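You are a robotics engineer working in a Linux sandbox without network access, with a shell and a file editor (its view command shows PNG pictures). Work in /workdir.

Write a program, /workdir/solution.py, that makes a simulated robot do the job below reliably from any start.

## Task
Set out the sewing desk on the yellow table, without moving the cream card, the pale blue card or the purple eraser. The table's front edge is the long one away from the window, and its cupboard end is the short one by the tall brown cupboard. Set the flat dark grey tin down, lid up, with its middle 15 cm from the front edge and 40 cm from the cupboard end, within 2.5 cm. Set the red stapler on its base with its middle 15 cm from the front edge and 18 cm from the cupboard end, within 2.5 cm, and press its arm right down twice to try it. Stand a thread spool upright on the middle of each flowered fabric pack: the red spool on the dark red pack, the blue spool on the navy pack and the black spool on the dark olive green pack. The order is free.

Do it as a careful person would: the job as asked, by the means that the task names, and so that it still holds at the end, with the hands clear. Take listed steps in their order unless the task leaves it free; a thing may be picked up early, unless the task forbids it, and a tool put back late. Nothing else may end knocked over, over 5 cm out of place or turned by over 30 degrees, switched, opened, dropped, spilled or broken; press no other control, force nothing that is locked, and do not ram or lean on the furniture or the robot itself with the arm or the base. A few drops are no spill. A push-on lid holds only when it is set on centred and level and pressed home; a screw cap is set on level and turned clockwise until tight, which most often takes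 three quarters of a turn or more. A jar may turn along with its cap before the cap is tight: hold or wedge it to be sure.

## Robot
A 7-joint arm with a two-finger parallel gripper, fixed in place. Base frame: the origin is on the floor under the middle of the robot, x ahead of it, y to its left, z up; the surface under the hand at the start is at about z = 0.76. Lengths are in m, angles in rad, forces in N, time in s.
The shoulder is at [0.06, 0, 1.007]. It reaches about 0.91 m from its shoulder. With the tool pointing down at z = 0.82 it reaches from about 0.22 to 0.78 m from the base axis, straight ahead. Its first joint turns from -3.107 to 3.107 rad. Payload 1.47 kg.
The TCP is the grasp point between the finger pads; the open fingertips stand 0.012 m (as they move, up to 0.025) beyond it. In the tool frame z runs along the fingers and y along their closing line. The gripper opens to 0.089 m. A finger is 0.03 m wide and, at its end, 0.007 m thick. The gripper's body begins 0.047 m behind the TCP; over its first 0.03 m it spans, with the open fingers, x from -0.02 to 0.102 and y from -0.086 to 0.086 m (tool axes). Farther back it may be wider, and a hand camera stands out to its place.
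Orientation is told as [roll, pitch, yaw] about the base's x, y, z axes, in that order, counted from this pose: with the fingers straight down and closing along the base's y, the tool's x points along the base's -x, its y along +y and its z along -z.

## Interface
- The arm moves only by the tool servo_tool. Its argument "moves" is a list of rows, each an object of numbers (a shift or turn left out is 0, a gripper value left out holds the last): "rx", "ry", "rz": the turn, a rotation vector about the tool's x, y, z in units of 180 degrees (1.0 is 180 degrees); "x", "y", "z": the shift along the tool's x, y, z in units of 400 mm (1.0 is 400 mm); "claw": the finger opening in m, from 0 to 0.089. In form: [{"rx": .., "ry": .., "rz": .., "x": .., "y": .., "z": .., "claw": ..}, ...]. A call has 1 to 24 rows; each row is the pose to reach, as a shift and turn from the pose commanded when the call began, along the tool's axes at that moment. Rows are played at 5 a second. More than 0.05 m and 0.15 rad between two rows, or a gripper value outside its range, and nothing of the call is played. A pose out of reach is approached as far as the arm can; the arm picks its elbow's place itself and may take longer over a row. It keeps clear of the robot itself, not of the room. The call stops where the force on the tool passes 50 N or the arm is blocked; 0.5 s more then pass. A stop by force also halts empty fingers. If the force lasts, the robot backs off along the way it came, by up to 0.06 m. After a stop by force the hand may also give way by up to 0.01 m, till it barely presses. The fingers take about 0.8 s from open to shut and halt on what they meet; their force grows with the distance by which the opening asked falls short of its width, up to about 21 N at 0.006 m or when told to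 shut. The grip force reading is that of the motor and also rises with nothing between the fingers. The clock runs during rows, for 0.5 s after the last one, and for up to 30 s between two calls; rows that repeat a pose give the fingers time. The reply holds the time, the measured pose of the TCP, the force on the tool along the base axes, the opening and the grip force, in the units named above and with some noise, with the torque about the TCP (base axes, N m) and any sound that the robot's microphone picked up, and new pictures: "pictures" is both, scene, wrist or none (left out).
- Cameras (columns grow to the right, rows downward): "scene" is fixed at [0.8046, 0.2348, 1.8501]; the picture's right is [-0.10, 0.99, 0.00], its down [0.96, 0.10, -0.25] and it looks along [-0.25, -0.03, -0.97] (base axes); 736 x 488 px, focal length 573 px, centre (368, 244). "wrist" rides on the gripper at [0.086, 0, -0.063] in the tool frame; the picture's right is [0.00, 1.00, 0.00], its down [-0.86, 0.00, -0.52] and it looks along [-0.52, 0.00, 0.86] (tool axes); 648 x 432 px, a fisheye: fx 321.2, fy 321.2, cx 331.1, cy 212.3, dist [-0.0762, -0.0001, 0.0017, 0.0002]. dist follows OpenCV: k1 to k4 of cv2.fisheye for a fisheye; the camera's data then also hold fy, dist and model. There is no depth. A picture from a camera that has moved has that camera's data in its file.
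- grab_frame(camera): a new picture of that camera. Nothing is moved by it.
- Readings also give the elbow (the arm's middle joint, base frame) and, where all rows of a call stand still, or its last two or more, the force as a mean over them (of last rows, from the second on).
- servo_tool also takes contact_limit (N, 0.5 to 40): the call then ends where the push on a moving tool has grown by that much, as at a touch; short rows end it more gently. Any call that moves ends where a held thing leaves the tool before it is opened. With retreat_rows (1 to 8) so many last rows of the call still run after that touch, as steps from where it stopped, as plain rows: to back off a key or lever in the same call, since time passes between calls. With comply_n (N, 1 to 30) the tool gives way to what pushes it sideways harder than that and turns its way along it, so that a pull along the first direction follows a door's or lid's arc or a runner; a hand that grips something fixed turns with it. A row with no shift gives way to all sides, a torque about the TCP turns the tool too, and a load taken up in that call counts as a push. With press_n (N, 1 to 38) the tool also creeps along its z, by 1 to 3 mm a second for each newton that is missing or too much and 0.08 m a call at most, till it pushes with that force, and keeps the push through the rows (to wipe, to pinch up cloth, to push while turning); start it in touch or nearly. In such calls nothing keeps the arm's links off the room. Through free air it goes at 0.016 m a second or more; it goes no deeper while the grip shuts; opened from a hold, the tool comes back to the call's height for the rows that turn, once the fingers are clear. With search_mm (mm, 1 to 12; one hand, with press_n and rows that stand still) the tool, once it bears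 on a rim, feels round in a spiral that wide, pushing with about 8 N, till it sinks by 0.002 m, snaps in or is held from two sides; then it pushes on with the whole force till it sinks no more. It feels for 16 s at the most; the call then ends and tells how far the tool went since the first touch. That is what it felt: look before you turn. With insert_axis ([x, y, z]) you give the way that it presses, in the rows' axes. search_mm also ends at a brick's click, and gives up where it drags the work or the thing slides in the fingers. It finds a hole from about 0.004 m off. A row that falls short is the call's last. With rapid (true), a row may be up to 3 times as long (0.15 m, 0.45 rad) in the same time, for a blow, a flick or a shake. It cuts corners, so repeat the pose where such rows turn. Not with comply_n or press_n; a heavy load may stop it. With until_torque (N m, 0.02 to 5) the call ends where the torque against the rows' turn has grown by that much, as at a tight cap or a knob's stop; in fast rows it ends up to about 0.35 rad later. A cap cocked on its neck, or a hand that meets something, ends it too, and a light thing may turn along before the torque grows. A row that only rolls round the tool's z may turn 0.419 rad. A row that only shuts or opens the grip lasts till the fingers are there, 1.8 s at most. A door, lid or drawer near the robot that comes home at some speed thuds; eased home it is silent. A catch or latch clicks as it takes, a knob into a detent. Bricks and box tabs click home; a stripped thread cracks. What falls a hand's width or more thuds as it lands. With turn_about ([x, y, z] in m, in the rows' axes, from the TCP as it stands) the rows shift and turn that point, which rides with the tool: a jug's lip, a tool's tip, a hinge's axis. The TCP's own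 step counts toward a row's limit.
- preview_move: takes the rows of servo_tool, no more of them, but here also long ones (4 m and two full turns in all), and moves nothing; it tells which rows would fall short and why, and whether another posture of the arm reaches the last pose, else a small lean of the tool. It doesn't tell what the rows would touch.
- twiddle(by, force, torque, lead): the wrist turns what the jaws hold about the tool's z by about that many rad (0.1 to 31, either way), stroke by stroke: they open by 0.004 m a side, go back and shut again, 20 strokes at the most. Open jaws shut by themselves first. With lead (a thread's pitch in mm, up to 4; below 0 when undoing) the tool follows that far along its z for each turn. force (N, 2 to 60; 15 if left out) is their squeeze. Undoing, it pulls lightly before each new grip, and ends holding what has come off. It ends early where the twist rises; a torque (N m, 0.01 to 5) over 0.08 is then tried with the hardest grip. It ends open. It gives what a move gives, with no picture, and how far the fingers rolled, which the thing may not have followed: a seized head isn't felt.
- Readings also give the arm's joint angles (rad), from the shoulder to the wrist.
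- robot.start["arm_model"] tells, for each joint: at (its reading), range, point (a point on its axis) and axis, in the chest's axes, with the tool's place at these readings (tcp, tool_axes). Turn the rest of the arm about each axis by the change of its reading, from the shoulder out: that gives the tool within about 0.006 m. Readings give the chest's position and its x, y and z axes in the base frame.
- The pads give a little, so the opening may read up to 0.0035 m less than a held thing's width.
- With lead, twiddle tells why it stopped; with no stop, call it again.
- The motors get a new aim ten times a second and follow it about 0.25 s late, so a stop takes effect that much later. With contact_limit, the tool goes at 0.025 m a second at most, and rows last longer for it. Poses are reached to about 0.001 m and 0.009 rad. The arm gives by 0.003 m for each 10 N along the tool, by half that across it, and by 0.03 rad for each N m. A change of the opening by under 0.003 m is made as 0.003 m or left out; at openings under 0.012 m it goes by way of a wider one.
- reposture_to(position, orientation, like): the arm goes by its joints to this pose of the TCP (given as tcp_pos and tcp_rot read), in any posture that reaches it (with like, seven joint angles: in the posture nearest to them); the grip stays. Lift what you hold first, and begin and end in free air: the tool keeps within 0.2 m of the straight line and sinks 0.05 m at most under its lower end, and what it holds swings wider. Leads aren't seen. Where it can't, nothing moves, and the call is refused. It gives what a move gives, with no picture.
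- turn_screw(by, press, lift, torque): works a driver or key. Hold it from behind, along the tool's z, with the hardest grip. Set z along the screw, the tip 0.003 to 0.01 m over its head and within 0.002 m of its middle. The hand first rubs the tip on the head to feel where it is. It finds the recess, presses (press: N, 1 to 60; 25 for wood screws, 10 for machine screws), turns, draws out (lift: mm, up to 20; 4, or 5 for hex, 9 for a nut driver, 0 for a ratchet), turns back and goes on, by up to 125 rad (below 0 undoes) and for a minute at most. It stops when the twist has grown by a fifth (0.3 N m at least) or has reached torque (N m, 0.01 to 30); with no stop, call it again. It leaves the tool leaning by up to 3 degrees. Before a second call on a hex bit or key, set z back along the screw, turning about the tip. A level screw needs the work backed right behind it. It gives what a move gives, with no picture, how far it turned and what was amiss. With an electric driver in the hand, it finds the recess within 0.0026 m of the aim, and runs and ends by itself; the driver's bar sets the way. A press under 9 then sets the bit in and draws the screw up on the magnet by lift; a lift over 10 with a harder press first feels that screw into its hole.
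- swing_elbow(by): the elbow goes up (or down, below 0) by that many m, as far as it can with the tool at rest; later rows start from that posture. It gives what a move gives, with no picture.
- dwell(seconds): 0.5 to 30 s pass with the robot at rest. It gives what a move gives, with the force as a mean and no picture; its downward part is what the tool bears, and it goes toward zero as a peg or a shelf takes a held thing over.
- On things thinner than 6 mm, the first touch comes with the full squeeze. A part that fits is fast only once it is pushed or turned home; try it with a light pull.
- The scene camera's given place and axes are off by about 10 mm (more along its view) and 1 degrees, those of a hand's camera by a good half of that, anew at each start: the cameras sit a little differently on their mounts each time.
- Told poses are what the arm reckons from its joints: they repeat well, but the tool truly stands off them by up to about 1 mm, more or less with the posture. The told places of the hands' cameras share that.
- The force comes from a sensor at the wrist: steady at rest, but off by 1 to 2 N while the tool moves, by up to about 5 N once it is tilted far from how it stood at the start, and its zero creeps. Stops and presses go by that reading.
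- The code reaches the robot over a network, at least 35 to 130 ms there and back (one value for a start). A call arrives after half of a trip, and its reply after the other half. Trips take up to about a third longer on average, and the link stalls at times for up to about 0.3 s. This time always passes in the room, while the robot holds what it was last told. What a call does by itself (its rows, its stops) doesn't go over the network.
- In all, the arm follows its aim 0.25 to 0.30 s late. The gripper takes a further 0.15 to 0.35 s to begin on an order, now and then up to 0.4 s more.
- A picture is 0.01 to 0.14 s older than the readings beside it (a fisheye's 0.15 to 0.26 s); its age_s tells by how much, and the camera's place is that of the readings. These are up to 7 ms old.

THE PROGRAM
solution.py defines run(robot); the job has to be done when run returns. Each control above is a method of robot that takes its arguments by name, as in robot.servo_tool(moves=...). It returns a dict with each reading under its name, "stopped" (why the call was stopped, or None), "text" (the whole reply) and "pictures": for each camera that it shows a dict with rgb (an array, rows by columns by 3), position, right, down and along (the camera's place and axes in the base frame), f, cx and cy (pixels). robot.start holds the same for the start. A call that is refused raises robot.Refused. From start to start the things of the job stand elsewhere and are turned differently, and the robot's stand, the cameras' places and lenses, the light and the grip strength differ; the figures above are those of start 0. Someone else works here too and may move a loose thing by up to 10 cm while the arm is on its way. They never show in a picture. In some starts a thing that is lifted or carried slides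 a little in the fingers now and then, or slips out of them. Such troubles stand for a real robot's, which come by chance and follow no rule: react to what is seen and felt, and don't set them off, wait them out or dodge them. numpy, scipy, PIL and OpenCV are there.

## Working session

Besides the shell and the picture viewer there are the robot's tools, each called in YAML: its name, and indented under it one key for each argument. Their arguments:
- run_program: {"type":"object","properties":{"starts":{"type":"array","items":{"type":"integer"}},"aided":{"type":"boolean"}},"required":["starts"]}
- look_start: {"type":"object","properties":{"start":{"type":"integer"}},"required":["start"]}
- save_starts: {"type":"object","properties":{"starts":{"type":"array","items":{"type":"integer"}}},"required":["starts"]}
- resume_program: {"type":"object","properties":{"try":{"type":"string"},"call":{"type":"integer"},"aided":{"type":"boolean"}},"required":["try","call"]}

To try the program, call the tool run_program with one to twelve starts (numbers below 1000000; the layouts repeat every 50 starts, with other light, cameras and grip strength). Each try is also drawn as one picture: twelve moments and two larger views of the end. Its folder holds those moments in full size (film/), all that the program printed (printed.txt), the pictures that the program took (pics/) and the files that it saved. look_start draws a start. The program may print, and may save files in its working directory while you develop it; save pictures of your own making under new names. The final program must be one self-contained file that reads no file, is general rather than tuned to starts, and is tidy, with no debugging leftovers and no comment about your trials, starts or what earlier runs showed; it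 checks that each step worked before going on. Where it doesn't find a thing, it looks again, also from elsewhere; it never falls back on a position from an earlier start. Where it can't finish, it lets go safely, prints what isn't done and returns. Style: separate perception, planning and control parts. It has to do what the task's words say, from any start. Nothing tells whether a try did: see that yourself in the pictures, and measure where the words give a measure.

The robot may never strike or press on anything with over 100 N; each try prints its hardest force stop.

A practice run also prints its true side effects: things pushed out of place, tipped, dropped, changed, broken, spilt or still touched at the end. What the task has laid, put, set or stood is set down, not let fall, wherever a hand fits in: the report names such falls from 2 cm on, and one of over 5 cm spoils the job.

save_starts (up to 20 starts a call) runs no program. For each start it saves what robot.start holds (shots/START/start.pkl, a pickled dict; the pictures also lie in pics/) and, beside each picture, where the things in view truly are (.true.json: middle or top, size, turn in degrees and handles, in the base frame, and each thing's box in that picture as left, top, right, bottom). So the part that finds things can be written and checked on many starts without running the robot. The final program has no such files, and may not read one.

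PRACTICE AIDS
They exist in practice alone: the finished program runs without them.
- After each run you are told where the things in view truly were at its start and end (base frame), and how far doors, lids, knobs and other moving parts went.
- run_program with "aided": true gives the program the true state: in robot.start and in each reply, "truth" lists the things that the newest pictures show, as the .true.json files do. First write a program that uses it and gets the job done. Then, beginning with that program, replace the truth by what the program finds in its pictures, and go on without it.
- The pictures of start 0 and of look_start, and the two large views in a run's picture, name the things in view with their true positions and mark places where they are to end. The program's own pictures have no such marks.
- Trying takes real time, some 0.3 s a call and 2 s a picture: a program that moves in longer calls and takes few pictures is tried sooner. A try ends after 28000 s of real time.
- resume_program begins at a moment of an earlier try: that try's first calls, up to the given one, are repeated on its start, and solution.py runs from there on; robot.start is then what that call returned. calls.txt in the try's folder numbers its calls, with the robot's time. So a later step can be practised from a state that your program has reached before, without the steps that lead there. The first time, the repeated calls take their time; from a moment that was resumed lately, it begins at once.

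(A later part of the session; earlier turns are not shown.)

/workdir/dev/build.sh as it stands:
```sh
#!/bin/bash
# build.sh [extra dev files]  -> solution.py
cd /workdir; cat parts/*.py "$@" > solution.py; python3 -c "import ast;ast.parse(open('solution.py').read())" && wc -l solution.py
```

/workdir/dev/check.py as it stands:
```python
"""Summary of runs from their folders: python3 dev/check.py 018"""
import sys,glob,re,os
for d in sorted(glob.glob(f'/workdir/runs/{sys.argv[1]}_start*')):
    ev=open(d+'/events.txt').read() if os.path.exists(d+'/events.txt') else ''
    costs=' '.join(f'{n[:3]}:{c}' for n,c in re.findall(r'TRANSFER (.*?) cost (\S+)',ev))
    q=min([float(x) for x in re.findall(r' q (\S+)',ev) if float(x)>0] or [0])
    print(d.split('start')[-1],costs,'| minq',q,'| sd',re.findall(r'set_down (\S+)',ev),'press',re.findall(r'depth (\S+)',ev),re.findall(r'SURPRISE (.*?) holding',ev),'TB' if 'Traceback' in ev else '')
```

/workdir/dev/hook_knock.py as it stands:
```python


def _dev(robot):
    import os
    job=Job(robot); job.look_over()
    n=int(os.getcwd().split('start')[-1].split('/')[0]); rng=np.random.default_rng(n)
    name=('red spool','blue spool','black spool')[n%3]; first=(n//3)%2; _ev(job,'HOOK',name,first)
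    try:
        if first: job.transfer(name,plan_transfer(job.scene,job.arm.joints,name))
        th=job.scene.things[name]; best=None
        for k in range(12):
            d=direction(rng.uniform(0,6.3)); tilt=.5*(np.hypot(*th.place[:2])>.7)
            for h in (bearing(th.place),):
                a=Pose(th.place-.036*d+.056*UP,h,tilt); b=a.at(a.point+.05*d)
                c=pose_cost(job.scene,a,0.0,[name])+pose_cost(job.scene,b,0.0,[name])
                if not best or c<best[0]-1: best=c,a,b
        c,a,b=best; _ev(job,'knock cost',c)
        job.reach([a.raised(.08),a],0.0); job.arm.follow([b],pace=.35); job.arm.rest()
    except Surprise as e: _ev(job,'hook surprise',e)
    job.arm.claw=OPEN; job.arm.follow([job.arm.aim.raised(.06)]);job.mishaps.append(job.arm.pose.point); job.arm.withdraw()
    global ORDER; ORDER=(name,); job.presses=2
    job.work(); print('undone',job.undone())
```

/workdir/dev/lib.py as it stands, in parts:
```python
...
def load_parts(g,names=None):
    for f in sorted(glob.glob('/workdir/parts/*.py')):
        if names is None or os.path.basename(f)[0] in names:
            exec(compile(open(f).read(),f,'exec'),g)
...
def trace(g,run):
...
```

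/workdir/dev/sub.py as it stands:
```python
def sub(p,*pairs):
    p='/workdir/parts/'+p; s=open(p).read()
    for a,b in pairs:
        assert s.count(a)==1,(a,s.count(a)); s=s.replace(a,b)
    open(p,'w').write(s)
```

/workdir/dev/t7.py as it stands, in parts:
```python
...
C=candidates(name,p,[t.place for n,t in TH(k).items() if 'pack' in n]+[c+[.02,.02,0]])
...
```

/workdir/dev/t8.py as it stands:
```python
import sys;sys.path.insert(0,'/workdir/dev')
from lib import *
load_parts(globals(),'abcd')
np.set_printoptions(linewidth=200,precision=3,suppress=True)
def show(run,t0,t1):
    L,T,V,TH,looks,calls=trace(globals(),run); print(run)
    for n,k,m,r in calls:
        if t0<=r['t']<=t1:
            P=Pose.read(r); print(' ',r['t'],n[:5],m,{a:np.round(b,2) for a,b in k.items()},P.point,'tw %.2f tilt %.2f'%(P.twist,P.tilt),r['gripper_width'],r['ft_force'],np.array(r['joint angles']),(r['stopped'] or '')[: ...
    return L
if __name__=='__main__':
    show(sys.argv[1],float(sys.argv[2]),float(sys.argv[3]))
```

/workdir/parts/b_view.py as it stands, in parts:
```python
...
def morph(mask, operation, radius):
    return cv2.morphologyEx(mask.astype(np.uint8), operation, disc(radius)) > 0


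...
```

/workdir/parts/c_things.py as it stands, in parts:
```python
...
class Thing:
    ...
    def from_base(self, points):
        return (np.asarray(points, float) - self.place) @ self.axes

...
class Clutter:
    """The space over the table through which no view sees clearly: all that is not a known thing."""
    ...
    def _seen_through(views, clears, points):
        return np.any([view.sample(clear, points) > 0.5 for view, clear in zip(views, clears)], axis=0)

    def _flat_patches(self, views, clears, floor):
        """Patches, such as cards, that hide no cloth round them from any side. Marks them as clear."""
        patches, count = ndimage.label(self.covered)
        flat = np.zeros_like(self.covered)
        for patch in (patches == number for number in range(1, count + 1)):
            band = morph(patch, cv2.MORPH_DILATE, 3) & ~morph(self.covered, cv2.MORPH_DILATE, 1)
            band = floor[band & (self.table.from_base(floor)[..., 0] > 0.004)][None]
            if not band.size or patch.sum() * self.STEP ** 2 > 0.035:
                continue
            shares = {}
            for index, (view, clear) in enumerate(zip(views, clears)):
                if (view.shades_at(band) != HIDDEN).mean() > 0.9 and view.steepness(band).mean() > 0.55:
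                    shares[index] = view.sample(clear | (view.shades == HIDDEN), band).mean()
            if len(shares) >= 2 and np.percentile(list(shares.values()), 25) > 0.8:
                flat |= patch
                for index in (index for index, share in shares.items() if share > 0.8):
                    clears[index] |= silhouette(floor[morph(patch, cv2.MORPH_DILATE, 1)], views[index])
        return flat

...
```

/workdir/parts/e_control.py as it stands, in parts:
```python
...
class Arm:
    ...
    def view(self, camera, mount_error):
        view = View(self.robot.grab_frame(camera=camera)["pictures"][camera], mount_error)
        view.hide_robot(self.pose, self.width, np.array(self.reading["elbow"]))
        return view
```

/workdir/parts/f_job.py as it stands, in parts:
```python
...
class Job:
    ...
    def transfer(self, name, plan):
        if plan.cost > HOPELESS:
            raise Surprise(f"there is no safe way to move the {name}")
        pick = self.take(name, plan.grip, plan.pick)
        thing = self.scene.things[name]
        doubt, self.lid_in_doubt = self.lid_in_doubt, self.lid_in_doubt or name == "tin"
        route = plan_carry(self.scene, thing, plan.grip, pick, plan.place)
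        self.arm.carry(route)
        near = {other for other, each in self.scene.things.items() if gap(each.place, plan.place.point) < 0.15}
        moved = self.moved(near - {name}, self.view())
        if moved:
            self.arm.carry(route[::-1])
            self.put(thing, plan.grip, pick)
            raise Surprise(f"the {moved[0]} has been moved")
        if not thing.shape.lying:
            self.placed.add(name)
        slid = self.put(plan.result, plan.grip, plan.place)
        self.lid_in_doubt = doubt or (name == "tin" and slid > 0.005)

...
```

View /workdir/dev/m.png

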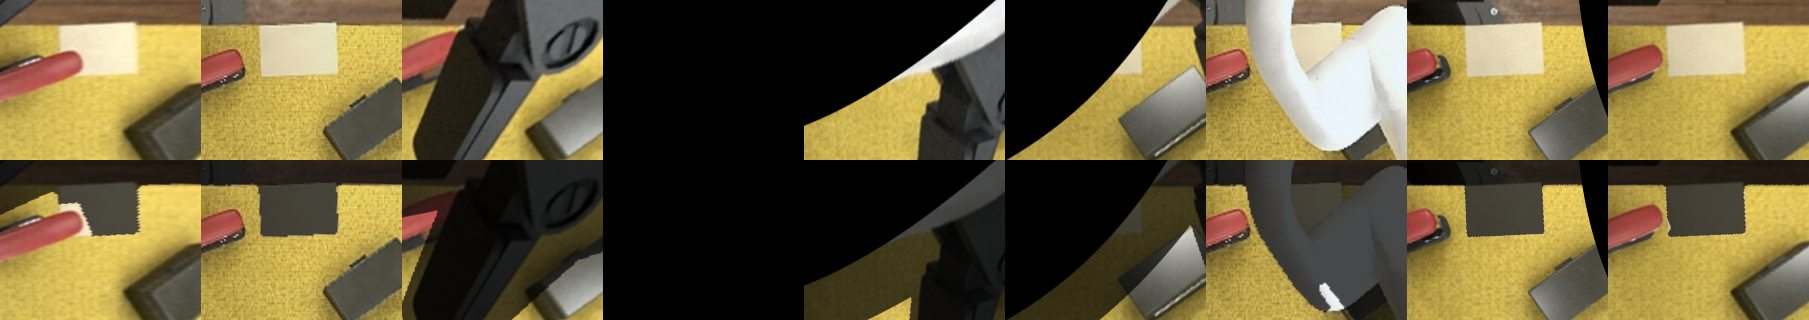

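```bash
cd /workdir/dev && export OMP_NUM_THREADS=1 OPENBLAS_NUM_THREADS=1 && python3 - <<'E'
from sub import sub
sub('c_things.py',('''        flat = np.zeros_like(self.covered)
        for patch in (patches == number for number in range(1, count + 1)):
            band = morph(patch, cv2.MORPH_DILATE, 3) & ~morph(self.covered, cv2.MORPH_DILATE, 1)
            band = floor[band & (self.table.from_base(floor)[..., 0] > 0.004)][None]
''','''        flat = np.zeros_like(self.covered)
        bare = self._seen_through(views, [view.cloth for view in views], floor)
        bare &= ~morph(self.covered, cv2.MORPH_DILATE, 1) & (self.table.from_base(floor)[..., 0] > 0.004)
        for patch in (patches == number for number in range(1, count + 1)):
            band = floor[morph(patch, cv2.MORPH_DILATE, 3) & bare][None]
'''))
E
cat > t_flat.py <<'E'
import sys;sys.path.insert(0,'/workdir/dev')
from lib import *
load_parts(globals(),'abcd')
from multiprocessing import Pool
def one(run):
    L,T,V,TH,looks,calls=trace(globals(),run); out=[]
    for k in sorted({0,len(looks)-1}):
        e=looks[k]
        if not(L[e-2]['cam']=='scene' and L[e-7]['cam']=='scene'): continue
        vs=[V(i) for i in range(e-8,e+1)]; C=Clutter(T,vs,list(TH(k).values())); h=C.filled.sum(-1)*8
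        cell=lambda u,v:(int((u+.04)/.008),int((v+.04)/.008))
        a,b=cell(.29,.12); c,d=cell(.24,1.08); e2=cell(.6,.82)
        free=max(h[:a,b:e2[1]].max(),h[:c,b:d].max()); 
        out.append((run,k,int(free),int(h[cell(.345,.97)]),int(h[cell(.48,.9)]),int(h[cell(.487,.594)])))
    return out
if __name__=='__main__':
    with Pool(2) as P: R=sum(P.map(one,[f.split('/')[-2] for f in sorted(glob.glob('/workdir/runs/01[3-9]*/trace.pkl')+glob.glob('/workdir/runs/0[2-9]*/trace.pkl'))],1),[])
    print(len(R),'front tall',[r[:3] for r in R if r[2]>24]); print('bowl low',[(r[0],r[1],r[3]) for r in R if r[3]<40]); print('mug low',[(r[0],r[1],r[4]) for r in R if r[4]<60]); print('kit tall',[(r[0],r[1],r[5]) for r in R if r[5]>24])
E
python3 t_flat.py
```

```text
multiprocessing.pool.RemoteTraceback: 
"""
Traceback (most recent call last):
  File "/workdir/dev/t_flat.py", line 6, in one
    L,T,V,TH,looks,calls=trace(globals(),run); out=[]
                         ~~~~~^^^^^^^^^^^^^^^
  File "/workdir/dev/lib.py", line 28, in trace
    looks=[i for i,l in enumerate(L) if 'things' in l]; err=L[looks[0]]['err']; T=g['Table'](*L[looks[0]]['table'])
                                                              ~~~~~^^^
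IndexError: list index out of range
"""

The above exception was the direct cause of the following exception:

Traceback (most recent call last):
  File "/workdir/dev/t_flat.py", line 17, in <module>
    with Pool(2) as P: R=sum(P.map(one,[f.split('/')[-2] for f in sorted(glob.glob('/workdir/runs/01[3-9]*/trace.pkl')+glob.glob('/workdir/runs/0[2-9]*/trace.pkl'))],1),[])
                             ~~~~~^^^^^^^^^^^^^^^^^^^^^^^^^^^^^^^^^^^^^^^^^^^^^^^^^^^^^^^^^^^^^^^^^^^^^^^^^^^^^^^^^^^^^^^^^^^^^^^^^^^^^^^^^^^^^^^^^^^^^^^^^^^^^^^^^^^^^^
IndexError: list index out of range
```

```bash
cd /workdir && export OMP_NUM_THREADS=1 OPENBLAS_NUM_THREADS=1 && for f in runs/*/events.txt; do grep -q LOOK $f || { echo $f; tail -4 $f | cut -c1-160; }; done; cd dev; sed -i "s/01\[3-9\]/01[4-9]/" t_flat.py; python3 t_flat.py 2>&1 | tail -5
```

```text
runs/013_start1/events.txt

real 104s
103 front tall [('014_start101', 0, 96), ('014_start101', 1, 96), ('014_start104', 0, 152), ('014_start104', 1, 152), ('014_start105', 0, 104), ('014_start105', 1, 104), ('014_start106', 0, 152), ('014_start106', 1, 152), ('014_start108', 0, 144), ('014_start108', 2, 144), ('014_start111', 0, 48), ('014_start111', 1, 48), ('014_start113', 0, 152), ('014_start113', 1, 160), ('014_start114', 1, 80), ('014_start122', 0, 104), ('014_start122', 2, 104), ('014_start142', 0, 176), ('014_start142', 2, 168), ('015_start200', 0, 120), ('015_start200', 2, 120), ('015_start215', 0, 56), ('015_start215', 2, 56), ('015_start217', 0, 96), ('015_start217', 2, 96), ('015_start224', 0, 128), ('015_start228', 0, 152), ('015_start232', 0, 152), ('015_start236', 0, 152), ('015_start236', 3, 152), ('015_start239', 0, 104), ('015_start239', 3, 104), ('015_start243', 0, 160), ('015_start243', 2, 152), ('016_start200', 0, 120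), ('016_start200', 2, 120), ('016_start215', 0, 64), ('016_start215', 2, 64), ('016_start217', 0, 96), ('016_start217', 2, 96), ('016_start224', 0, 128), ('016_start224', 2, 128), ('016_start228', 0, 152), ('016_start228', 6, 160), ('016_start232', 0, 152), ('016_start232', 2, 144), ('016_start236', 0, 152), ('016_start239', 0, 104), ('016_start239', 3, 104), ('016_start243', 0, 160), ('016_start243', 2, 152), ('017_start300', 0, 160), ('017_start300', 2, 160), ('017_start301', 0, 112), ('017_start301', 2, 112), ('017_start302', 0, 120), ('017_start302', 2, 120), ('017_start303', 0, 64), ('017_start303', 2, 56), ('017_start304', 2, 152), ('017_start305', 0, 112), ('017_start318', 0, 160), ('017_start318', 2, 160), ('017_start319', 0, 104), ('017_start319', 4, 104), ('017_start320', 0, 136), ('017_start320', 2, 136), ('017_start321', 0, 48), ('017_start322', 0, 160), ('017_start323', 0, 80), ('017_start323', 3, 80), ('018_start409', 0, 128), ('018_start409', 2, 128), ('018_start415', 0, 112), ('018_start415', 2, 112), ('018_start416', 0, 144), ('018_start416', 1, 144), ('018_start417', 0, 168), ('018_start417', 1, 152), ('018_start421', 0, 56), ('018_start421', 1, 56), ('018_start427', 0, 104), ('018_start427', 1, 104), ('018_start429', 0, 40), ('018_start429', 2, 40), ('018_start430', 0, 112), ('018_start430', 1, 112), ('018_start431', 0, 96), ('018_start431', 2, 96), ('018_start433', 0, 40), ('018_start433', 2, 40), ('018_start434', 0, 88), ('018_start434', 1, 88)]
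bowl low []
mug low []
kit tall []
```

```bash
cd /workdir/dev && export OMP_NUM_THREADS=1 OPENBLAS_NUM_THREADS=1 && sed -i 's/free=max(.*/g=h[:c-3,b:d]; free=g.max(); w=np.unravel_index(g.argmax(),g.shape); w=(int(w[0]*8-40),int((w[1]+b)*8-40))/; s/int(h\[cell(.487,.594)\])))/int(h[cell(.487,.594)]),w))/; s/\[r\[:3\] for r in R if r\[2\]>24\]/[(r[0][4:],*r[1:3],r[6]) for r in R if r[2]>24][:25]/' t_flat.py; python3 t_flat.py 2>&1 | tail -5
```

```text
103 front tall [('start104', 0, 152, (128, 936)), ('start104', 1, 152, (152, 944)), ('start114', 1, 80, (152, 936)), ('start304', 2, 152, (128, 936))]
bowl low []
mug low []
kit tall []
```

```bash
cd /workdir/dev && python3 - <<'E'
from sub import sub
sub('f_job.py',('(name == "tin" and slid > 0.005)','(name == "tin" and slid > 0.003)'))
E
cd .. && dev/build.sh dev/trace.py dev/hook_knock.py
```

```text
1797 solution.py
```

run_program:
  starts: [305,321,322,319]
  aided: true

```text
start 305: the program ran to its end; ended at 199 s after 118 calls; force stops 0; side effects: none; picture: runs/019_start305/film.png
truly, at the start (base frame, m): button tin middle [0.543, 0.534, 0.771], turned -55.0 degrees; yellow table top [0.4, 0.57, 0.76], turned -90.0 degrees; stapler middle [0.39, 0.144, 0.776], turned -70.0 degrees; stapler arm middle [0.391, 0.143, 0.801], turned to -0.0 degrees (shut 0.0, open 9.0); thread spool middle [0.506, -0.064, 0.781], turned -26.0 degrees; red fabric pack middle [0.725, 0.015, 0.766], turned -72.0 degrees; thread spool middle [0.575, 0.3, 0.781], turned 10.0 degrees; navy fabric pack middle [0.613, 0.082, 0.773], turned -85.0 degrees; thread spool middle [0.755, 0.435, 0.781], turned 158.0 degrees; olive fabric pack middle [0.765, 0.166, 0.766], turned -68.0 degrees;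 cream gift card middle [0.279, 0.367, 0.76], turned -177.0 degrees; blue gift card middle [0.285, 0.489, 0.76], turned 94.0 degrees; eraser middle [0.432, -0.122, 0.766], turned -7.0 degrees; button tin lid middle [0.543, 0.534, 0.788], turned to -0.0 degrees (shut 0.0, open 110.0); pink sewing kit middle [0.727, 0.304, 0.764], turned -90.0 degrees
truly, at the end (base frame, m): button tin middle [0.543, 0.534, 0.771], turned -55.0 degrees; yellow table top [0.4, 0.57, 0.76], turned -90.0 degrees; stapler middle [0.39, 0.144, 0.776], turned -70.0 degrees; stapler arm middle [0.391, 0.143, 0.801], turned to -0.0 degrees (shut 0.0, open 9.0); thread spool middle [0.506, -0.064, 0.781], turned -26.0 degrees; red fabric pack middle [0.725, 0.015, 0.766], turned -72.0 degrees; thread spool middle [0.575, 0.3, 0.781], turned 10.0 degrees; navy fabric pack middle [0.613, 0.082, 0.773], turned -85.0 degrees; thread spool middle [0.767, 0.166, 0.794], turned 136.0 degrees; olive fabric pack middle [0.765, 0.166, 0.766], turned -68.0 degrees; cream gift card middle [0.279, 0.367, 0.76], turned -177.0 degrees; blue gift card middle [0.285, 0.489, 0.76], turned 94.0 degrees; eraser middle [0.432, -0.122, 0.766], turned -7.0 degrees
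truly, parts that move: stapler arm turns from 0 (shut) to 9 (open) degrees: -0 at the start, -0 to -0 on the way, -0 at the end; button tin lid turns from 0 (shut) to 110 (open) degrees: -0 at the start, -0 to -0 on the way, -0 at the end; kitchen scale tare button slides from 0 (shut) to 2 (open) mm: -0 at the start, -0 to -0 on the way, -0 at the end
undone []

start 321: the program ran to its end; ended at 341 s after 200 calls; force stops 0; side effects: none; picture: runs/019_start321/film.png
truly, at the start (base frame, m): button tin middle [0.29, 0.186, 0.771], turned -55.0 degrees; yellow table top [0.35, 0.27, 0.76], turned -90.0 degrees; stapler middle [0.305, -0.184, 0.776], turned -70.0 degrees; stapler arm middle [0.305, -0.185, 0.801], turned to -0.0 degrees (shut 0.0, open 9.0); thread spool middle [0.486, -0.387, 0.781], turned -129.0 degrees; red fabric pack middle [0.675, -0.285, 0.766], turned -72.0 degrees; thread spool middle [0.528, -0.011, 0.781], turned -114.0 degrees; navy fabric pack middle [0.563, -0.218, 0.773], turned -85.0 degrees; thread spool middle [0.786, 0.106, 0.781], turned -94.0 degrees; olive fabric pack middle [0.715, -0.134, 0.766], turned -68.0 degrees; cream gift card middle [0.281, 0.042, 0.76], turned 52.0 degrees; blue gift card middle [0.275, 0.421, 0.76], turned 9.0 degrees; eraser middle [0.347, -0.463, 0.766], turned 153.0 degrees; colouring kit middle [0.613, -0.434, 0.891], turned -91.0 degrees; dream catcher kit middle [0.559, -0.464, 0.86], turned -90.0 degrees; scratch art kit middle [0.583, -0.468, 0.867], turned -91.0 degrees
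truly, at the end (base frame, m): button tin middle [0.29, 0.186, 0.771], turned -55.0 degrees; yellow table top [0.35, 0.27, 0.76], turned -90.0 degrees; stapler middle [0.305, -0.184, 0.776], turned -70.0 degrees; stapler arm middle [0.305, -0.185, 0.801], turned to -0.0 degrees (shut 0.0, open 9.0); thread spool middle [0.677, -0.286, 0.788], turned -99.0 degrees; red fabric pack middle [0.674, -0.282, 0.765]; thread spool middle [0.528, -0.011, 0.781], turned -114.0 degrees; navy fabric pack middle [0.563, -0.218, 0.772], turned -85.0 degrees; thread spool middle [0.786, 0.106, 0.781], turned -94.0 degrees; olive fabric pack middle [0.715, -0.134, 0.766], turned -68.0 degrees; cream gift card middle [0.281, 0.042, 0.76], turned 52.0 degrees; blue gift card middle [0.275, 0.421, 0.76], turned 9.0 degrees; eraser middle [0.347, -0.463, 0.766], turned 153.0 degrees; button tin lid middle [0.29, 0.186, 0.788], turned to -0.0 degrees (shut 0.0, open 110.0)
truly, parts that move: stapler arm turns from 0 (shut) to 9 (open) degrees: -0 at the start, -0 to -0 on the way, -0 at the end; button tin lid turns from 0 (shut) to 110 (open) degrees: -0 at the start, -0 to -0 on the way, -0 at the end
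undone []

start 322: the program ran to its end; ended at 313 s after 182 calls; force stops 0; side effects: none; picture: runs/019_start322/film.png
truly, at the start (base frame, m): button tin middle [0.462, 0.476, 0.771], turned -55.0 degrees; yellow table top [0.35, 0.57, 0.76], turned -90.0 degrees; stapler middle [0.329, 0.203, 0.776], turned -70.0 degrees; stapler arm middle [0.33, 0.202, 0.801], turned to -0.0 degrees (shut 0.0, open 9.0); thread spool middle [0.445, 0.043, 0.781], turned 175.0 degrees; red fabric pack middle [0.675, 0.015, 0.766], turned -72.0 degrees; thread spool middle [0.549, 0.277, 0.781], turned -45.0 degrees; navy fabric pack middle [0.563, 0.082, 0.773], turned -85.0 degrees; thread spool middle [0.741, 0.428, 0.781], turned 12.0 degrees; olive fabric pack middle [0.715, 0.166, 0.766], turned -68.0 degrees; cream gift card middle [0.227, 0.375, 0.76], turned 75.0 degrees; blue gift card middle [0.256, 0.57, 0.76], turned 50.0 degrees; eraser middle [0.375, -0.009, 0.766], turned -172.0 degrees; button tin lid middle [0.462, 0.476, 0.788], turned to -0.0 degrees (shut 0.0, open 110.0)
truly, at the end (base frame, m): button tin middle [0.462, 0.476, 0.771], turned -55.0 degrees; yellow table top [0.35, 0.57, 0.76], turned -90.0 degrees; stapler middle [0.329, 0.203, 0.776], turned -70.0 degrees; stapler arm middle [0.33, 0.202, 0.801], turned to -0.0 degrees (shut 0.0, open 9.0); thread spool middle [0.445, 0.043, 0.781], turned 175.0 degrees; red fabric pack middle [0.675, 0.015, 0.766], turned -72.0 degrees; thread spool middle [0.562, 0.084, 0.801], turned 80.0 degrees; navy fabric pack middle [0.563, 0.082, 0.773], turned -85.0 degrees; thread spool middle [0.741, 0.428, 0.781], turned 12.0 degrees; olive fabric pack middle [0.715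, 0.166, 0.766], turned -68.0 degrees; cream gift card middle [0.227, 0.375, 0.76], turned 75.0 degrees; blue gift card middle [0.256, 0.57, 0.76], turned 50.0 degrees; eraser middle [0.375, -0.009, 0.766], turned -172.0 degrees; button tin lid middle [0.462, 0.476, 0.788], turned to -0.0 degrees (shut 0.0, open 110.0)
truly, parts that move: stapler arm turns from 0 (shut) to 9 (open) degrees: -0 at the start, -0 to -0 on the way, -0 at the end; button tin lid turns from 0 (shut) to 110 (open) degrees: -0 at the start, -0 to -0 on the way, -0 at the end; kitchen scale tare button slides from 0 (shut) to 2 (open) mm: -0 at the start, -0 to -0 on the way, -0 at the end
undone []

start 319: the program ran to its end; ended at 168 s after 93 calls; force stops 0; side effects: none; picture: runs/019_start319/film.png
truly, at the start (base frame, m): button tin middle [0.491, 0.548, 0.771], turned -55.0 degrees; yellow table top [0.45, 0.52, 0.76], turned -90.0 degrees; stapler middle [0.49, 0.07, 0.776], turned -70.0 degrees; stapler arm middle [0.49, 0.069, 0.801], turned to -0.0 degrees (shut 0.0, open 9.0); thread spool middle [0.574, -0.109, 0.781], turned 172.0 degrees; red fabric pack middle [0.775, -0.035, 0.766], turned -72.0 degrees; thread spool middle [0.652, 0.244, 0.781], turned -71.0 degrees; navy fabric pack middle [0.663, 0.032, 0.773], turned -85.0 degrees; thread spool middle [0.68, 0.385, 0.781], turned -56.0 degrees; olive fabric pack middle [0.815, 0.116, 0.766], turned -68.0 degrees; cream gift card middle [0.396, 0.309, 0.76], turned 60.0 degrees; blue gift card middle [0.335, 0.488, 0.76], turned -120.0 degrees; eraser middle [0.346, -0.213, 0.766], turned 114.0 degrees; dream catcher kit middle [0.659, -0.214, 0.86], turned -90.0 degrees; scratch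 art kit middle [0.684, -0.218, 0.867], turned -91.0 degrees; colouring kit middle [0.713, -0.184, 0.891], turned -91.0 degrees
truly, at the end (base frame, m): button tin middle [0.491, 0.548, 0.771], turned -55.0 degrees; yellow table top [0.45, 0.52, 0.76], turned -90.0 degrees; stapler middle [0.49, 0.07, 0.776], turned -70.0 degrees; stapler arm middle [0.49, 0.069, 0.801], turned to -0.0 degrees (shut 0.0, open 9.0); thread spool middle [0.574, -0.109, 0.781], turned 172.0 degrees; red fabric pack middle [0.775, -0.035, 0.766], turned -72.0 degrees; thread spool middle [0.665, 0.032, 0.801], turned -112.0 degrees; navy fabric pack middle [0.663, 0.032, 0.773], turned -85.0 degrees; thread spool middle [0.68, 0.385, 0.781], turned -56.0 degrees; olive fabric pack middle [0.815, 0.116, 0.766], turned -68.0 degrees; cream gift card middle [0.396, 0.309, 0.76], turned 60.0 degrees; blue gift card middle [0.335, 0.488, 0.76], turned -120.0 degrees; eraser middle [0.346, -0.213, 0.766], turned 114.0 degrees
truly, parts that move: stapler arm turns from 0 (shut) to 9 (open) degrees: -0 at the start, -0 to -0 on the way, -0 at the end; button tin lid turns from 0 (shut) to 110 (open) degrees: -0 at the start, -0 to -0 on the way, -0 at the end
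undone []
```

```bash
cd /workdir && python3 dev/check.py 019; grep -h "closed\|hole" runs/019_start32[12]/events.txt | cut -c1-70 | xargs; dev/build.sh dev/trace.py
```

```text
305 bla:1.0 bla:1.5 | minq 0.87 | sd ['2.0', '4.3'] press [] ['None'] 
319 blu:0.1 | minq 0.83 | sd ['3.0'] press [] ['None'] 
321 red:4.2 red:17.4 red:2.9 red:1.9 | minq 0.69 | sd ['-0.2', '0.0', '-0.9', '-12.1'] press [] ['None'] 
322 blu:0.1 blu:5.2 blu:1.9 blu:0.1 | minq 0.37 | sd ['3.3', '-0.1', '-3.2', '3.0'] press [] ['None'] 
[55] closed 0.0272 [150] hole False yaw 153 pitch 11 [(103, -145.0)] [167] closed 0.0275 [207] hole False yaw 444 pitch 0 [(90, 175.0)] [223] closed 0.0275 [267] closed 0.0272 [53] closed 0.0273 [136] hole True yaw 190 pitch 0 [(90, -80.0)] [157] closed 0.0276 [194] hole True yaw 264 pitch 0 [(90, -4.0)] [210] closed 0.0276 [260] closed 0.0273
1775 solution.py
```

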